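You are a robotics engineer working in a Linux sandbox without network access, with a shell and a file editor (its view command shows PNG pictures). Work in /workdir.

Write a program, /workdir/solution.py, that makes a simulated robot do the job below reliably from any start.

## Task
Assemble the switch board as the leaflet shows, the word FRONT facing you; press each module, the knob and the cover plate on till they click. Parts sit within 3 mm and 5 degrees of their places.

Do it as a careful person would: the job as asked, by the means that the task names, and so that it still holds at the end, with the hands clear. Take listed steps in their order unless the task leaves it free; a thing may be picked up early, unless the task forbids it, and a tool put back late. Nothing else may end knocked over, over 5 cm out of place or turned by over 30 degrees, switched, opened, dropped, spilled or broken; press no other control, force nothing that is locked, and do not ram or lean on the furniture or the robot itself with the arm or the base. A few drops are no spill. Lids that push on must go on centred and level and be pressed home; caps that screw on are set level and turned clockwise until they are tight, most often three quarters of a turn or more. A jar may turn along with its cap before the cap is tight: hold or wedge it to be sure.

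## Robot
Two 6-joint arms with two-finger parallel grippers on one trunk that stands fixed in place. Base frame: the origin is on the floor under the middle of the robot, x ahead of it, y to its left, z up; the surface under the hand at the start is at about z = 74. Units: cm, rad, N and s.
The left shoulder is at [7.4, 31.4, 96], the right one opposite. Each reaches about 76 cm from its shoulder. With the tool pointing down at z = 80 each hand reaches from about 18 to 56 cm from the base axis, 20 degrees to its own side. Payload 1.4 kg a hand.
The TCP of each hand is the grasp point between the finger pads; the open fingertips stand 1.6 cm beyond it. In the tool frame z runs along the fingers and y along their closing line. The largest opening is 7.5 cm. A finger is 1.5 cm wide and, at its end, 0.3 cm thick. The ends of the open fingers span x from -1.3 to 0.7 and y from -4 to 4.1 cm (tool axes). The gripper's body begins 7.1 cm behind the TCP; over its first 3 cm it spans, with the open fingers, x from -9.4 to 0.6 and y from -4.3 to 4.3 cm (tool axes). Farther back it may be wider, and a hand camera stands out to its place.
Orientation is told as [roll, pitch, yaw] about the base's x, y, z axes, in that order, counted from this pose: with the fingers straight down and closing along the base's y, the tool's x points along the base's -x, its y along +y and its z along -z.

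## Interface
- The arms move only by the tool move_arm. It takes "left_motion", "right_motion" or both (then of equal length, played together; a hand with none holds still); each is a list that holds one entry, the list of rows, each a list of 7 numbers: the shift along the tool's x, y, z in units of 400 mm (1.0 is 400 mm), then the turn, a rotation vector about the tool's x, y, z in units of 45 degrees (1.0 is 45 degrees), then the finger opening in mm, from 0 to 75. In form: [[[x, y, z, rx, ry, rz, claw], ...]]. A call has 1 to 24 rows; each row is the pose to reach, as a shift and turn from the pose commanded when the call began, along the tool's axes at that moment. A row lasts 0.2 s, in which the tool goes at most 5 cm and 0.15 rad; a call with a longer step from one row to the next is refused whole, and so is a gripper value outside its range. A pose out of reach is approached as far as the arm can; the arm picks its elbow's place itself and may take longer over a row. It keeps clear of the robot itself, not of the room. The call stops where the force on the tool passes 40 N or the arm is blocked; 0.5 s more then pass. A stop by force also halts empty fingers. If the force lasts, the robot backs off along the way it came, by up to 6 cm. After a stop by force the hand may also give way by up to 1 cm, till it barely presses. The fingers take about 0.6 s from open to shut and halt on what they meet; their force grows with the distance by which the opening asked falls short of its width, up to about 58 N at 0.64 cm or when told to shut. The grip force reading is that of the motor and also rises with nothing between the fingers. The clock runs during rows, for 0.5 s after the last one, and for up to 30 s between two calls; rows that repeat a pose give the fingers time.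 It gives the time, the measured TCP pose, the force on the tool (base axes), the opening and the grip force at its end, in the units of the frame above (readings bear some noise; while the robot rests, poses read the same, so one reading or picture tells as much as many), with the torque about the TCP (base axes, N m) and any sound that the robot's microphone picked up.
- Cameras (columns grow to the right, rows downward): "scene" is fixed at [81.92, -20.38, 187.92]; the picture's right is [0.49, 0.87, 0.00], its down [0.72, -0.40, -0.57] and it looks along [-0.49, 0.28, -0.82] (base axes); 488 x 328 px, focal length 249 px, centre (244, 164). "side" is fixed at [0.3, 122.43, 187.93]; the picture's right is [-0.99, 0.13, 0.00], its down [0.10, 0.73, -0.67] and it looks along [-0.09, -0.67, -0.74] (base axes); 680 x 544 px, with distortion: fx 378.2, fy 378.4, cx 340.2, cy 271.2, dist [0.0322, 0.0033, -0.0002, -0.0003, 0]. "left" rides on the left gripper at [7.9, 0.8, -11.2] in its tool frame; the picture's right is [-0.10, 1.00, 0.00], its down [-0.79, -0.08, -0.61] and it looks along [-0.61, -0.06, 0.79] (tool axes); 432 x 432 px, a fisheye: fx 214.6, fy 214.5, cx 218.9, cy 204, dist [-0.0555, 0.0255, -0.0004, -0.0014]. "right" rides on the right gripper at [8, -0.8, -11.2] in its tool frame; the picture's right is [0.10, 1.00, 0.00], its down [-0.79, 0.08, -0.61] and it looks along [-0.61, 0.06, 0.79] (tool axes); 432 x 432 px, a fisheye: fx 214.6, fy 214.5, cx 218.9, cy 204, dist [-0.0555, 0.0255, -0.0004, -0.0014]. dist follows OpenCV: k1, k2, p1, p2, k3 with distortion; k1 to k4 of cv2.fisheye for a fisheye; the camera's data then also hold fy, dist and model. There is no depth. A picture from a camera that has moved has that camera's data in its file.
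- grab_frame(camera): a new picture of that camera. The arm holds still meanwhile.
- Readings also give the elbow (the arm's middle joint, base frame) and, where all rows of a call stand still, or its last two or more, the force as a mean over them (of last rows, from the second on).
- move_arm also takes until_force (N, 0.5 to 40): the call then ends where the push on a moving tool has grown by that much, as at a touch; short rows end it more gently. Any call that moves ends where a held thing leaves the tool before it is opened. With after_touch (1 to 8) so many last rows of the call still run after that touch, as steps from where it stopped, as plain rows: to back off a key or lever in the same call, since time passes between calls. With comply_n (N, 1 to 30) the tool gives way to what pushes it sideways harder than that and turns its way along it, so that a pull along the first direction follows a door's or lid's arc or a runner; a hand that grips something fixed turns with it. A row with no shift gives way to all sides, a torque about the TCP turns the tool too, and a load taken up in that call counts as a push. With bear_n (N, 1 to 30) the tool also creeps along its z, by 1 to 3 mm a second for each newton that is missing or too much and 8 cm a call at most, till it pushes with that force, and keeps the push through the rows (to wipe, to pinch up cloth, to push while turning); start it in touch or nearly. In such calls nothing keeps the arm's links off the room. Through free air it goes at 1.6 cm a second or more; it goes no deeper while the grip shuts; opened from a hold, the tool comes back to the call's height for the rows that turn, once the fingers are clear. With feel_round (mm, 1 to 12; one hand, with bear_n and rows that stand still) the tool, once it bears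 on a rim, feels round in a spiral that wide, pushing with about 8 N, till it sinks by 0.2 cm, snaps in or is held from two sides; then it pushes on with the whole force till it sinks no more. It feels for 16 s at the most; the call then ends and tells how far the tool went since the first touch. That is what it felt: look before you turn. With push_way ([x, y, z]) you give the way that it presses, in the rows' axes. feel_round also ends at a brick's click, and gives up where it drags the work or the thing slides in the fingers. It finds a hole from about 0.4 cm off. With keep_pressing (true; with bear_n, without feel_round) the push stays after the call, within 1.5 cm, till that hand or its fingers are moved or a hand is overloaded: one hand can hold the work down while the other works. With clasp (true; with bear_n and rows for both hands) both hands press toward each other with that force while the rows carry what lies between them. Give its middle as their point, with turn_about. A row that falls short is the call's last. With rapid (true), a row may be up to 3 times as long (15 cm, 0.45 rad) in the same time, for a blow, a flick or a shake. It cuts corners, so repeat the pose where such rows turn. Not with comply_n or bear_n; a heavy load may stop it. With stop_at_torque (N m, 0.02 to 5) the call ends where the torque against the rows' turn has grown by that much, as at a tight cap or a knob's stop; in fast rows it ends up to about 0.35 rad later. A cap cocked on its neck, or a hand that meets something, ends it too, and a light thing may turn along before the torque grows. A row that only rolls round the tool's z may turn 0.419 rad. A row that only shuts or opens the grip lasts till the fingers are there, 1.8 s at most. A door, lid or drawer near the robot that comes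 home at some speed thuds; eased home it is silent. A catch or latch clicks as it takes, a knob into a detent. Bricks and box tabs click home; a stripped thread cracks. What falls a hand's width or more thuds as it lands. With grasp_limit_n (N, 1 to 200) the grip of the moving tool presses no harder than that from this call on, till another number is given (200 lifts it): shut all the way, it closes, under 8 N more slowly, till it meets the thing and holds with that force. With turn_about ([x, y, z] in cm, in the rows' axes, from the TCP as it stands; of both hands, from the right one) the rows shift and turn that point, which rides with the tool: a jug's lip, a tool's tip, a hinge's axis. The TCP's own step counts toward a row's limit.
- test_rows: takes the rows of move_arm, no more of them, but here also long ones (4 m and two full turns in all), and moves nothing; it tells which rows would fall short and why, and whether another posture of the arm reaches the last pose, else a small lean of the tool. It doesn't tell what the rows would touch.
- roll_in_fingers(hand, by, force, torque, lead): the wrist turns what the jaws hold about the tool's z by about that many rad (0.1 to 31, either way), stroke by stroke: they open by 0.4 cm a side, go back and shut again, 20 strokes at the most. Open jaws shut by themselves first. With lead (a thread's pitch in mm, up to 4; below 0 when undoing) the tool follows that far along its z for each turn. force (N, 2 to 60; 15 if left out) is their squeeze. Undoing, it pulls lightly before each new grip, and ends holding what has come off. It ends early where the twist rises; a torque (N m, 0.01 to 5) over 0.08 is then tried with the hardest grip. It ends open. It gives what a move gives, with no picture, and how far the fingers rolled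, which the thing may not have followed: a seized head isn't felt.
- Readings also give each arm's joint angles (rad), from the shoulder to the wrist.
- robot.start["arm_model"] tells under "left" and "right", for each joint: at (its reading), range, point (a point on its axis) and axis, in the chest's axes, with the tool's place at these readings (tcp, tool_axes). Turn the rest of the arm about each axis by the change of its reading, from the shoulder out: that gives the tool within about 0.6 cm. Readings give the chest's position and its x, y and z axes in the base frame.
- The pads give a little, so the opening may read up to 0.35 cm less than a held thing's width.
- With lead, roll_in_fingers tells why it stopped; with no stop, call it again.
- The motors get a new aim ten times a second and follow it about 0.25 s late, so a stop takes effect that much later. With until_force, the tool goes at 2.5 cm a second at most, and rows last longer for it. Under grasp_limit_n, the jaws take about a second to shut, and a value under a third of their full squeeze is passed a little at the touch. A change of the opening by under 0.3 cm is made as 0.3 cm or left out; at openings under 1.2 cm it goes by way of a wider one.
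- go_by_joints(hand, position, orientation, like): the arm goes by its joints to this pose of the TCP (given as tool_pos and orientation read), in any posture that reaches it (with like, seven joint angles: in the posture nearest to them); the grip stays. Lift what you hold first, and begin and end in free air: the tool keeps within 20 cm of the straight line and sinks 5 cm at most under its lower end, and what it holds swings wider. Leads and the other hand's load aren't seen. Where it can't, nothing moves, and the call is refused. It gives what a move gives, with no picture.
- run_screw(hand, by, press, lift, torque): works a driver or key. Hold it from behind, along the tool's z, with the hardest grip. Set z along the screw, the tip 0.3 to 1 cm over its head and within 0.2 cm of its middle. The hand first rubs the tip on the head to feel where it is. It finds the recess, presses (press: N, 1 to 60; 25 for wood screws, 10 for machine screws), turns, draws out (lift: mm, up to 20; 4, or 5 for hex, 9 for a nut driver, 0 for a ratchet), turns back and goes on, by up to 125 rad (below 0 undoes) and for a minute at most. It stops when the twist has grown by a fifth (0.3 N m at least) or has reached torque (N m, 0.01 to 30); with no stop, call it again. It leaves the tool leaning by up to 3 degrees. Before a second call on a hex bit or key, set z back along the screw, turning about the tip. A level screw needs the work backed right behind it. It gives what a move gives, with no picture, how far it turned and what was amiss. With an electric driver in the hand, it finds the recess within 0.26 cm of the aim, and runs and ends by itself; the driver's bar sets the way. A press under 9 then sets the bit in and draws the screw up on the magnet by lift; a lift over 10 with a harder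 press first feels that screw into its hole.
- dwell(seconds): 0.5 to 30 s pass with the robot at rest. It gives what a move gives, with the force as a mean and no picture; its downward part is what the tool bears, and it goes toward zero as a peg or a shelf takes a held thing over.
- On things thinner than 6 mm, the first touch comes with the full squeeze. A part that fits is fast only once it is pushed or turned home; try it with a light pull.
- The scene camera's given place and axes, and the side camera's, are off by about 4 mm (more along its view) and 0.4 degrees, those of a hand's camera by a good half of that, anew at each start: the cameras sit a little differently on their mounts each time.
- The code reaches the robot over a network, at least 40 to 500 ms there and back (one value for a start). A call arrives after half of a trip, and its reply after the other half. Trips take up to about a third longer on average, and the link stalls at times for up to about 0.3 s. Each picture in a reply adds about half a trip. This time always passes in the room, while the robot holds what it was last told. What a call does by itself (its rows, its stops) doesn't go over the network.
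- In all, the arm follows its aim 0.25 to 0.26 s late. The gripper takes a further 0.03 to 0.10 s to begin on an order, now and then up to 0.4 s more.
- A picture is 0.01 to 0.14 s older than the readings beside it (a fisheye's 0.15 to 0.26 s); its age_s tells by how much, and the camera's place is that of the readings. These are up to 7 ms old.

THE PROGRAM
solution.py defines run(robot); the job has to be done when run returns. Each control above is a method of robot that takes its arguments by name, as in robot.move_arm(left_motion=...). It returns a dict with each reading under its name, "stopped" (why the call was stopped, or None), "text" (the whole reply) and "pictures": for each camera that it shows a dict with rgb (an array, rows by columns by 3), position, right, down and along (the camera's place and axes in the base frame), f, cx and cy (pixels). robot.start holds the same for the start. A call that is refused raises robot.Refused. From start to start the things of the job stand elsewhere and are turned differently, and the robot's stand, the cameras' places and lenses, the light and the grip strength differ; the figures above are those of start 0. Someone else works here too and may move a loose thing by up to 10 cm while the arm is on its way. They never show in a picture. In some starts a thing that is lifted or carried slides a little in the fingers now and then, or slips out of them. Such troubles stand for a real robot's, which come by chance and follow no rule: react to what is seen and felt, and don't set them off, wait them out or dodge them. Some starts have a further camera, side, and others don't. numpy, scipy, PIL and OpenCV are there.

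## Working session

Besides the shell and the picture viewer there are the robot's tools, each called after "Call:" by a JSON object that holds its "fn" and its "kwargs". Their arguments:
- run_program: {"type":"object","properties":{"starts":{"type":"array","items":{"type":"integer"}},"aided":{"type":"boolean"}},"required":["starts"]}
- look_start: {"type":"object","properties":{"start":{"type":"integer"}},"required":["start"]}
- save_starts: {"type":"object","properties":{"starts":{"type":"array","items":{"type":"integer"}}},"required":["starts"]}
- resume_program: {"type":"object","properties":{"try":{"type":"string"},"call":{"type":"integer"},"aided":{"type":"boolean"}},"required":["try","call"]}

Start 0 reads:
clock: 0.0
left_tool_pos: [21.49, 50.99, 96.82]
left_orientation: [0.014, 0.001, 0.002]
left_ft_force: [0.4, 0.5, 0.6]
left_ft_torque: [0.04, -0.02, 0.01]
left_finger_gap: 7.5
left_finger_force: 0.1
left_joint angles: [-0.806, 0.059, 0.0, 1.812, 1.262, 1.581, -0.805]
left_elbow: [8.49, 32.61, 122.42]
right_tool_pos: [26.93, -4.22, 96.96]
right_orientation: [0.003, 0.0, 0.004]
right_ft_force: [-0.6, 0.3, -0.4]
right_ft_torque: [0.01, 0.02, 0.02]
right_finger_gap: 7.5
right_finger_force: 0.0
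right_joint angles: [0.792, 0.342, 0.0, 1.464, 1.333, 1.567, 0.791]
right_elbow: [13.61, -22.31, 120.89]
chest position: [-0.01, -0.01, 96.01]
chest axes: [[1.0, 0.0, 0.0], [0.0, 1.0, 0.0], [0.0, 0.0, 1.0]]
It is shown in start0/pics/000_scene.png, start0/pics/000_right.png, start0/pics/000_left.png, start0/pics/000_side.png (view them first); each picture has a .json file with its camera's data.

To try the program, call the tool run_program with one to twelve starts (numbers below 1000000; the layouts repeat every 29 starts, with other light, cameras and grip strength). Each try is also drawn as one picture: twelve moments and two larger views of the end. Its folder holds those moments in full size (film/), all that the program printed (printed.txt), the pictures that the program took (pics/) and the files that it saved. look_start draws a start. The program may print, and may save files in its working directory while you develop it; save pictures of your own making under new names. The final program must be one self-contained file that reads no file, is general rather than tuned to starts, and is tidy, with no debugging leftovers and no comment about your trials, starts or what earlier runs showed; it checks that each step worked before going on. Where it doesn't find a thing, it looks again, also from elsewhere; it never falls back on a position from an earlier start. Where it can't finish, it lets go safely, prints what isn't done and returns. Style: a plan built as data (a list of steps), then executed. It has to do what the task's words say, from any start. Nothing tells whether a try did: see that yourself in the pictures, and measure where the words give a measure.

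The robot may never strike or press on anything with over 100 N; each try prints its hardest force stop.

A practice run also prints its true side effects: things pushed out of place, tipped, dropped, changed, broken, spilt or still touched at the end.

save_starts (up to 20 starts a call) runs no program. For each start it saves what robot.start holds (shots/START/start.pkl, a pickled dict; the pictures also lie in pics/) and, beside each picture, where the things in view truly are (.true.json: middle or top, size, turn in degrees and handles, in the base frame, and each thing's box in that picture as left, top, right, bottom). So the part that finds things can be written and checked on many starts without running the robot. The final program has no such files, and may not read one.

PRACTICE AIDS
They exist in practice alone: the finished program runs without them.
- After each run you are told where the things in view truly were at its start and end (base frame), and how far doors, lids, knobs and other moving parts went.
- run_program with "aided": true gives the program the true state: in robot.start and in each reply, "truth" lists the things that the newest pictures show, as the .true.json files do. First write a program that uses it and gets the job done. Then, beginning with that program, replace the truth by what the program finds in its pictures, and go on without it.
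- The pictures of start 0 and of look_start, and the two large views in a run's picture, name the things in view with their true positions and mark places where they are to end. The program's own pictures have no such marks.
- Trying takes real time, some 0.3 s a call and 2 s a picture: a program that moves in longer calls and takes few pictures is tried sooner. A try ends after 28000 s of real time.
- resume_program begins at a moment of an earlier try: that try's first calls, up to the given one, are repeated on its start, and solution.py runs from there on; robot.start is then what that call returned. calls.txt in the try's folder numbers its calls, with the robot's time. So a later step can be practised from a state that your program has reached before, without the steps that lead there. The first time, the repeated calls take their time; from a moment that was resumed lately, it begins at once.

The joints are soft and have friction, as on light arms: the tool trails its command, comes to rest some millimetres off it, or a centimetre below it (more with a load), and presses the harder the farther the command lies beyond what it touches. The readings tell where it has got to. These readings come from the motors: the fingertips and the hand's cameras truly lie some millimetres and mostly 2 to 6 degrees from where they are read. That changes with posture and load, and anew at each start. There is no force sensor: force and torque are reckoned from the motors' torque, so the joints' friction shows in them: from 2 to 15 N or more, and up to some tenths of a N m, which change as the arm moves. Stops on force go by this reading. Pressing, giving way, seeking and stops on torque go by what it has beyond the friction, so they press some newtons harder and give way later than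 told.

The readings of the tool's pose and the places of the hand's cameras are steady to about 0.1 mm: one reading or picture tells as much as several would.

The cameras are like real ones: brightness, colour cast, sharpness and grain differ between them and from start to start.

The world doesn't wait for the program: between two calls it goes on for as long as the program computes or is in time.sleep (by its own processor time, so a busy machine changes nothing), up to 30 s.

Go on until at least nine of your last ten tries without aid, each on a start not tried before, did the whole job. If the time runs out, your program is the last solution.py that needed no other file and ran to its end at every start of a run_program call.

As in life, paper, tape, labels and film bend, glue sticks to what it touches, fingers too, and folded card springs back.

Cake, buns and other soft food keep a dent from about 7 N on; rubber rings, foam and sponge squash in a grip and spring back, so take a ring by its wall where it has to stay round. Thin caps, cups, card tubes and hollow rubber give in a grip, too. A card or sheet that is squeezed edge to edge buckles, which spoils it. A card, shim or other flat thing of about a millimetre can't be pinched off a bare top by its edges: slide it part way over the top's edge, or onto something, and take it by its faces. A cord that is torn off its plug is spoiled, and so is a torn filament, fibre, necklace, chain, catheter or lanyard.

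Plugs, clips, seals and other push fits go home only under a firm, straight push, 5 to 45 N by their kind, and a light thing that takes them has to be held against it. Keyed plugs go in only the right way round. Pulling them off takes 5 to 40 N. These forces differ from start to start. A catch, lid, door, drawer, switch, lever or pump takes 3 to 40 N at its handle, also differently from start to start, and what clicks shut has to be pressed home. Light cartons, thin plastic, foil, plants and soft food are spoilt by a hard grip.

```bash
cd /workdir; ls -laR . | head -50; cat start0/pics/*.json; nproc; free -g; python3 -V
```

```text
.:
total 16
drwxr-xr-x  4 agent agent 4096 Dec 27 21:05 .
drwxr-xr-x 22 root  root  4096 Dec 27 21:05 ..
drwxr-xr-x  2 agent agent 4096 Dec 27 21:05 pics
drwxr-xr-x  3 agent agent 4096 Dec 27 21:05 start0

./pics:
total 8
drwxr-xr-x 2 agent agent 4096 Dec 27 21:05 .
drwxr-xr-x 4 agent agent 4096 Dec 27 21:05 ..

./start0:
total 12
drwxr-xr-x 3 agent agent 4096 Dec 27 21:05 .
drwxr-xr-x 4 agent agent 4096 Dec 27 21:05 ..
drwxr-xr-x 2 agent agent 4096 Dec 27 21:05 pics

./start0/pics:
total 1356
drwxr-xr-x 2 agent agent   4096 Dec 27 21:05 .
drwxr-xr-x 3 agent agent   4096 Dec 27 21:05 ..
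-rw-r--r-- 1 agent agent    274 Jan  1  1970 000_left.json
-rw-r--r-- 1 agent agent 286535 Jan  1  1970 000_left.png
-rw-r--r-- 1 agent agent    273 Jan  1  1970 000_right.json
-rw-r--r-- 1 agent agent 244904 Jan  1  1970 000_right.png
-rw-r--r-- 1 agent agent    194 Jan  1  1970 000_scene.json
-rw-r--r-- 1 agent agent 282167 Jan  1  1970 000_scene.png
-rw-r--r-- 1 agent agent    273 Jan  1  1970 000_side.json
-rw-r--r-- 1 agent agent 547027 Jan  1  1970 000_side.png
{"position": [13.59, 51.64, 107.96], "right": [0.0966, 0.9952, 0.0125], "down": [0.7881, -0.0842, 0.6097], "along": [0.6079, -0.049, -0.7925], "f": 214.6, "cx": 218.9, "cy": 204.0, "fy": 214.5, "dist": [-0.0555, 0.0255, -0.0004, -0.0014], "model": "fisheye", "age_s": 0.186}{"position": [18.94, -4.97, 108.16], "right": [-0.0993, 0.995, 0.0029], "down": [0.7868, 0.0768, 0.6125], "along": [0.6092, 0.0631, -0.7905], "f": 214.6, "cx": 218.9, "cy": 204.0, "fy": 214.5, "dist": [-0.0555, 0.0255, -0.0004, -0.0014], "model": "fisheye", "age_s": 0.213}{"position": [81.92, -20.38, 187.92], "right": [0.4889, 0.8724, 0.0], "down": [0.7191, -0.403, -0.5661], "along": [-0.4939, 0.2768, -0.8243], "f": 249.4, "cx": 244.0, "cy": 164.0, "age_s": 0.09}{"position": [0.3, 122.43, 187.93], "right": [-0.9914, 0.1308, 0.0], "down": [0.0967, 0.733, -0.6733], "along": [-0.0881, -0.6675, -0.7394], "f": 378.2, "cx": 340.2, "cy": 271.2, "fy": 378.4, "dist": [0.0322, 0.0033, -0.0002, -0.0003, 0], "model": "radial", "age_s": 0.105}2
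               total        used        free      shared  buff/cache   available
Mem:               3           0           3           0           0           3
Swap:              0           0           0
Python 3.13.15
```

View /workdir/start0/pics/000_scene.png

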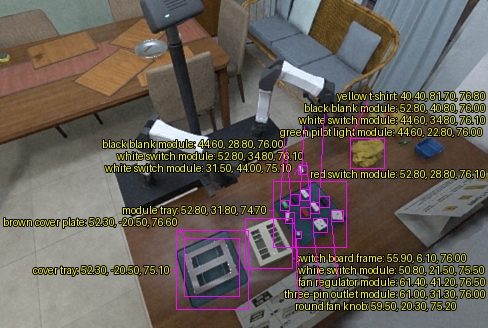

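View /workdir/start0/pics/000_right.png

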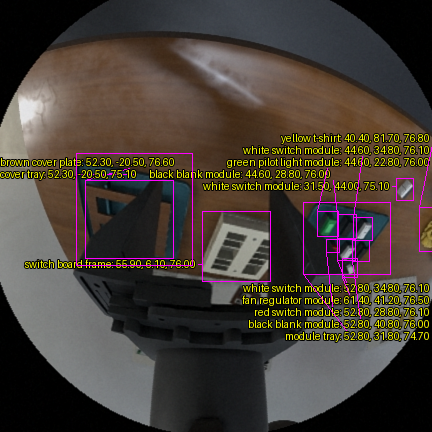

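View /workdir/start0/pics/000_left.png

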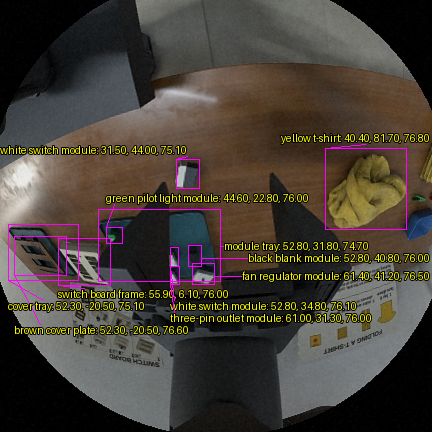

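View /workdir/start0/pics/000_side.png

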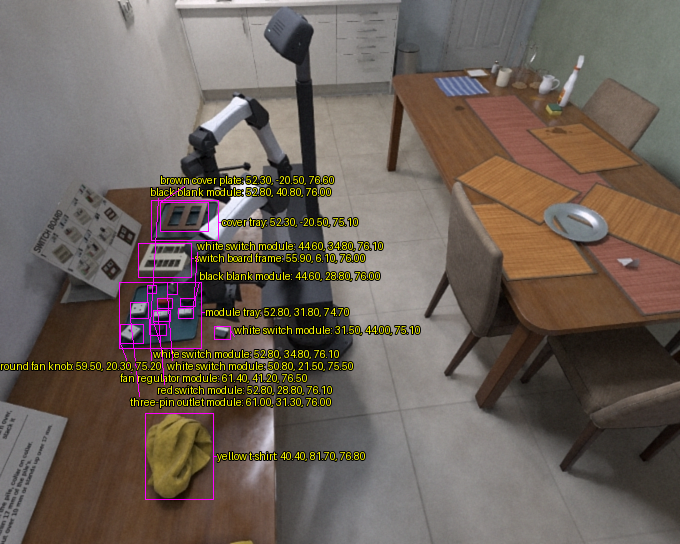

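Call:
{"fn": "save_starts", "kwargs": {"starts": [0,1,2,3,4,5,6,7,8,9,10,11,12,13,14,15,16,17,18,19]}}

```text
shots/0: start.pkl, pics/000_scene.true.json, pics/000_right.true.json, pics/000_left.true.json, pics/000_side.true.json
shots/1: start.pkl, pics/000_scene.true.json, pics/000_right.true.json, pics/000_left.true.json, pics/000_side.true.json
shots/2: start.pkl, pics/000_scene.true.json, pics/000_right.true.json, pics/000_left.true.json, pics/000_side.true.json
shots/3: start.pkl, pics/000_scene.true.json, pics/000_right.true.json, pics/000_left.true.json, pics/000_side.true.json
shots/4: start.pkl, pics/000_scene.true.json, pics/000_right.true.json, pics/000_left.true.json, pics/000_side.true.json
shots/5: start.pkl, pics/000_scene.true.json, pics/000_right.true.json, pics/000_left.true.json, pics/000_side.true.json
shots/6: start.pkl, pics/000_scene.true.json, pics/000_right.true.json, pics/000_left.true.json, pics/000_side.true.json
shots/7: start.pkl, pics/000_scene.true.json, pics/000_right.true.json, pics/000_left.true.json, pics/000_side.true.json
shots/8: start.pkl, pics/000_scene.true.json, pics/000_right.true.json, pics/000_left.true.json, pics/000_side.true.json
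shots/9: start.pkl, pics/000_scene.true.json, pics/000_right.true.json, pics/000_left.true.json, pics/000_side.true.json
shots/10: start.pkl, pics/000_scene.true.json, pics/000_right.true.json, pics/000_left.true.json, pics/000_side.true.json
shots/11: start.pkl, pics/000_scene.true.json, pics/000_right.true.json, pics/000_left.true.json, pics/000_side.true.json
shots/12: start.pkl, pics/000_scene.true.json, pics/000_right.true.json, pics/000_left.true.json, pics/000_side.true.json
shots/13: start.pkl, pics/000_scene.true.json, pics/000_right.true.json, pics/000_left.true.json, pics/000_side.true.json
shots/14: start.pkl, pics/000_scene.true.json, pics/000_right.true.json, pics/000_left.true.json, pics/000_side.true.json
shots/15: start.pkl, pics/000_scene.true.json, pics/000_right.true.json, pics/000_left.true.json, pics/000_side.true.json
shots/16: start.pkl, pics/000_scene.true.json, pics/000_right.true.json, pics/000_left.true.json, pics/000_side.true.json
shots/17: start.pkl, pics/000_scene.true.json, pics/000_right.true.json, pics/000_left.true.json, pics/000_side.true.json
shots/18: start.pkl, pics/000_scene.true.json, pics/000_right.true.json, pics/000_left.true.json, pics/000_side.true.json
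shots/19: start.pkl, pics/000_scene.true.json, pics/000_right.true.json, pics/000_left.true.json, pics/000_side.true.json
```

Call:
{"fn": "save_starts", "kwargs": {"starts": [20,21,22,23,24,25,26,27,28]}}

```text
shots/20: start.pkl, pics/000_scene.true.json, pics/000_right.true.json, pics/000_left.true.json, pics/000_side.true.json
shots/21: start.pkl, pics/000_scene.true.json, pics/000_right.true.json, pics/000_left.true.json, pics/000_side.true.json
shots/22: start.pkl, pics/000_scene.true.json, pics/000_right.true.json, pics/000_left.true.json, pics/000_side.true.json
shots/23: start.pkl, pics/000_scene.true.json, pics/000_right.true.json, pics/000_left.true.json, pics/000_side.true.json
shots/24: start.pkl, pics/000_scene.true.json, pics/000_right.true.json, pics/000_left.true.json, pics/000_side.true.json
shots/25: start.pkl, pics/000_scene.true.json, pics/000_right.true.json, pics/000_left.true.json, pics/000_side.true.json
shots/26: start.pkl, pics/000_scene.true.json, pics/000_right.true.json, pics/000_left.true.json, pics/000_side.true.json
shots/27: start.pkl, pics/000_scene.true.json, pics/000_right.true.json, pics/000_left.true.json, pics/000_side.true.json
shots/28: start.pkl, pics/000_scene.true.json, pics/000_right.true.json, pics/000_left.true.json, pics/000_side.true.json
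```

```bash
cd /workdir; ls -la shots/0 shots/0/pics; cat shots/0/pics/000_scene.true.json; echo; python3 -c "
import pickle
s=pickle.load(open('shots/0/start.pkl','rb'))
for k,v in s.items():
    if k=='pictures':
        for c,p in v.items(): print(c,{a:(b if a!='rgb' else b.shape) for a,b in p.items()})
    else: print(k,':',v)
"; pip list 2>/dev/null
```

```text
shots/0:
total 2664
drwxr-xr-x  3 agent agent    4096 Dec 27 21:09 .
drwxr-xr-x 31 agent agent    4096 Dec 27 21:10 ..
drwxr-xr-x  2 agent agent    4096 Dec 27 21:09 pics
-rw-r--r--  1 agent agent 2715045 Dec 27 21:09 start.pkl

shots/0/pics:
total 1356
drwxr-xr-x 2 agent agent   4096 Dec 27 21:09 .
drwxr-xr-x 3 agent agent   4096 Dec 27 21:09 ..
-rw-r--r-- 1 agent agent    274 Jan  1  1970 000_left.json
-rw-r--r-- 1 agent agent 288141 Jan  1  1970 000_left.png
-rw-r--r-- 1 agent agent   2752 Jan  1  1970 000_left.true.json
-rw-r--r-- 1 agent agent    273 Jan  1  1970 000_right.json
-rw-r--r-- 1 agent agent 237197 Jan  1  1970 000_right.png
-rw-r--r-- 1 agent agent   2815 Jan  1  1970 000_right.true.json
-rw-r--r-- 1 agent agent    194 Jan  1  1970 000_scene.json
-rw-r--r-- 1 agent agent 269116 Jan  1  1970 000_scene.png
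-rw-r--r-- 1 agent agent   2904 Jan  1  1970 000_scene.true.json
-rw-r--r-- 1 agent agent    273 Jan  1  1970 000_side.json
-rw-r--r-- 1 agent agent 546238 Jan  1  1970 000_side.png
-rw-r--r-- 1 agent agent   2875 Jan  1  1970 000_side.true.json
{"time_s": 0.0, "things": [{"name": "switch board frame", "centre": [55.9, 6.1, 76.0], "size": [17.0, 15.2, 4.0], "yaw": -7.0, "tilt": 0, "foot_top_z": [74.0, 78.0], "box": [245, 218, 292, 268]}, {"name": "white switch module", "centre": [52.8, 34.8, 76.1], "size": [2.2, 4.5, 3.5], "yaw": -90.0, "tilt": 0, "foot_top_z": [74.4, 77.9], "box": [310, 202, 319, 213]}, {"name": "white switch module", "centre": [31.5, 44.0, 75.1], "size": [2.2, 4.5, 3.5], "yaw": 68.0, "tilt": 85, "foot_top_z": [73.8, 76.3], "box": [298, 165, 307, 174]}, {"name": "black blank module", "centre": [44.6, 28.8, 76.0], "size": [2.2, 4.5, 3.3], "yaw": -90.0, "tilt": 0, "foot_top_z": [74.4, 77.7], "box": [290, 194, 299, 205]}, {"name": "white switch module", "centre": [50.8, 21.5, 75.5], "size": [2.2, 4.5, 3.5], "yaw": 45.0, "tilt": 85, "foot_top_z": [74.2, 76.7], "box": [285, 212, 294, 223]}, {"name": "fan regulator module", "centre": [61.4, 41.2, 76.5], "size": [4.4, 4.5, 4.3], "yaw": 147.0, "tilt": 0, "foot_top_z": [74.4, 78.7], "box": [331, 210, 343, 221]}, {"name": "green pilot light module", "centre": [44.6, 22.8, 76.0], "size": [2.2, 4.5, 3.3], "yaw": -90.0, "tilt": 0, "foot_top_z": [74.4, 77.7], "box": [280, 200, 289, 210]}, {"name": "red switch module", "centre": [52.8, 28.8, 76.1], "size": [2.2, 4.5, 3.5], "yaw": -90.0, "tilt": 0, "foot_top_z": [74.4, 77.9], "box": [300, 207, 310, 218]}, {"name": "three-pin outlet module", "centre": [61.0, 31.3, 76.0], "size": [4.4, 4.5, 3.3], "yaw": -90.0, "tilt": 0, "foot_top_z": [74.4, 77.7], "box": [313, 218, 327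, 232]}, {"name": "white switch module", "centre": [44.6, 34.8, 76.1], "size": [2.2, 4.5, 3.5], "yaw": -90.0, "tilt": 0, "foot_top_z": [74.4, 77.9], "box": [300, 189, 309, 200]}, {"name": "black blank module", "centre": [52.8, 40.8, 76.0], "size": [2.2, 4.5, 3.3], "yaw": -90.0, "tilt": 0, "foot_top_z": [74.4, 77.7], "box": [319, 196, 329, 207]}, {"name": "round fan knob", "centre": [59.5, 20.3, 75.2], "size": [2.7, 2.7, 1.7], "yaw": 59.0, "tilt": 0, "foot_top_z": [74.4, 76.1], "box": [295, 231, 301, 238]}, {"name": "brown cover plate", "centre": [52.3, -20.5, 76.6], "size": [18.8, 17.0, 0.8], "yaw": -95.0, "tilt": 0, "foot_top_z": [76.2, 77.0], "box": [184, 238, 239, 296]}, {"name": "cover tray", "centre": [52.3, -20.5, 75.1], "size": [25.0, 25.0, 2.2], "yaw": -95.0, "tilt": 0, "foot_top_z": [74.0, 76.2], "box": [176, 230, 248, 309]}, {"name": "yellow t-shirt", "centre": [40.4, 81.7, 76.8], "corners": [[38.5, 93.8, 77.7], [30.9, 81.6, 75.0], [42.6, 71.9, 76.9], [46.9, 89.1, 74.2]], "top_z": 82.1, "own_corners": [[38.1, 76.6, 74.1], [32.6, 86.8, 74.2], [32.2, 86.1, 74.2], [45.1, 79.3, 74.1]], "lies_open": 0.19, "neck": [46.2, 86.5, 74.5], "box": [350, 138, 384, 168]}, {"name": "module tray", "centre": [52.8, 31.8, 74.7], "size": [27.0, 25.0, 1.4], "yaw": -90.0, "tilt": 0, "foot_top_z": [74.0, 75.4], "box": [273, 181, 346, 247]}]}
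stopped : None
text : clock: 0.0
left_tool_pos: [21.49, 50.99, 96.82]
left_orientation: [0.014, 0.001, 0.002]
left_ft_force: [0.4, 0.5, 0.6]
left_ft_torque: [0.04, -0.02, 0.01]
left_finger_gap: 7.5
left_finger_force: 0.1
left_joint angles: [-0.806, 0.059, 0.0, 1.812, 1.262, 1.581, -0.805]
left_elbow: [8.49, 32.61, 122.42]
right_tool_pos: [26.93, -4.22, 96.96]
right_orientation: [0.003, 0.0, 0.004]
right_ft_force: [-0.6, 0.3, -0.4]
right_ft_torque: [0.01, 0.02, 0.02]
right_finger_gap: 7.5
right_finger_force: 0.0
right_joint angles: [0.792, 0.342, 0.0, 1.464, 1.333, 1.567, 0.791]
right_elbow: [13.61, -22.31, 120.89]
chest position: [-0.01, -0.01, 96.01]
chest axes: [[1.0, 0.0, 0.0], [0.0, 1.0, 0.0], [0.0, 0.0, 1.0]]
clock : 0.0
left_tool_pos : [21.49, 50.99, 96.82]
left_orientation : [0.014, 0.001, 0.002]
left_ft_force : [0.4, 0.5, 0.6]
left_ft_torque : [0.04, -0.02, 0.01]
left_finger_gap : 7.5
left_finger_force : 0.1
left_joint angles : [-0.806, 0.059, 0.0, 1.812, 1.262, 1.581, -0.805]
left_elbow : [8.49, 32.61, 122.42]
right_tool_pos : [26.93, -4.22, 96.96]
right_orientation : [0.003, 0.0, 0.004]
right_ft_force : [-0.6, 0.3, -0.4]
right_ft_torque : [0.01, 0.02, 0.02]
right_finger_gap : 7.5
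right_finger_force : 0.0
right_joint angles : [0.792, 0.342, 0.0, 1.464, 1.333, 1.567, 0.791]
right_elbow : [13.61, -22.31, 120.89]
chest position : [-0.01, -0.01, 96.01]
chest axes : [[1.0, 0.0, 0.0], [0.0, 1.0, 0.0], [0.0, 0.0, 1.0]]
scene {'position': array([ 81.92, -20.38, 187.92]), 'right': array([0.4889, 0.8724, 0.    ]), 'down': array([ 0.7191, -0.403 , -0.5661]), 'along': array([-0.4939,  0.2768, -0.8243]), 'f': 249.4, 'cx': 244.0, 'cy': 164.0, 'age_s': 0.09, 'rgb': (328, 488, 3)}
right {'position': array([ 18.94,  -4.97, 108.16]), 'right': array([-0.0993,  0.995 ,  0.0029]), 'down': array([0.7868, 0.0768, 0.6125]), 'along': array([ 0.6092,  0.0631, -0.7905]), 'f': 214.6, 'cx': 218.9, 'cy': 204.0, 'fy': 214.5, 'dist': array([-0.0555,  0.0255, -0.0004, -0.0014]), 'model': 'fisheye', 'age_s': 0.213, 'rgb': (432, 432, 3)}
left {'position': array([ 13.59,  51.64, 107.96]), 'right': array([0.0966, 0.9952, 0.0125]), 'down': array([ 0.7881, -0.0842,  0.6097]), 'along': array([ 0.6079, -0.049 , -0.7925]), 'f': 214.6, 'cx': 218.9, 'cy': 204.0, 'fy': 214.5, 'dist': array([-0.0555,  0.0255, -0.0004, -0.0014]), 'model': 'fisheye', 'age_s': 0.186, 'rgb': (432, 432, 3)}
side {'position': array([  0.3 , 122.43, 187.93]), 'right': array([-0.9914,  0.1308,  0.    ]), 'down': array([ 0.0967,  0.733 , -0.6733]), 'along': array([-0.0881, -0.6675, -0.7394]), 'f': 378.2, 'cx': 340.2, 'cy': 271.2, 'fy': 378.4, 'dist': array([ 0.0322,  0.0033, -0.0002, -0.0003,  0.    ]), 'model': 'radial', 'age_s': 0.105, 'rgb': (544, 680, 3)}
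arm_model : {'left': {'at': [-0.80617, 0.05864, 0.0, 1.81235, 1.26205, 1.58162, -0.80425], 'range': [[-2.58309, 3.01942], [-1.53589, 2.05949], [0.0, 0.0], [0.03491, 3.05433], [-1.53589, 1.53589], [0.03491, 3.10669], [-2.05949, 2.05949]], 'point': [[6.0, 30.0, -4.09], [7.39, 31.44, 0.0], [7.39, 31.44, 0.0], [8.46, 32.56, 26.35], [25.89, 50.73, 24.84], [28.67, 53.62, 17.48], [25.92, 50.82, 13.91]], 'axis': [[0.0, 0.0, -1.0], [-0.7216, 0.6923, 0.0], [0.0, 0.0, 0.0], [-0.7216, 0.6923, 0.0], [-0.7216, 0.6923, 0.0], [0.6923, 0.7216, 0.0086], [0.0018, -0.0137, 0.9999]], 'slides': [False, False, False, False, False, False, False], 'tcp': [21.5, 50.99, 0.82], 'tool_axes': [[-1.0, -0.0019, 0.0017], [-0.0019, 0.9999, 0.0137], [-0.0018, 0.0137, -0.9999]]}, 'right': {'at': [0.79273, 0.34226, 0.0, 1.46363, 1.33291, 1.568, 0.78994], 'range': [[-2.58309, 3.01942], [-1.53589, 2.05949], [0.0, 0.0], [0.03491, 3.05433], [-1.53589, 1.53589], [0.03491, 3.10669], [-2.05949, 2.05949]], 'point': [[6.0, -30.0, -4.09], [7.4, -28.57, 0.0], [7.4, -28.57, 0.0], [13.62, -22.26, 24.87], [31.33, -4.3, 25.0], [34.11, -1.47, 17.61], [31.34, -4.27, 14.07]], 'axis': [[0.0, 0.0, 1.0], [-0.7123, 0.7019, 0.0], [0.0, 0.0, 0.0], [-0.7123, 0.7019, 0.0], [-0.7123, 0.7019, 0.0], [-0.7019, -0.7123, -0.0028], [0.0, 0.004, -1.0]], 'slides': [False, False, False, False, False, False, False], 'tcp': [26.94, -4.23, 0.97], 'tool_axes': [[-1.0, -0.0029, 0.0], [-0.0029, 1.0, 0.004], [0.0, 0.004, -1.0]]}}
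```

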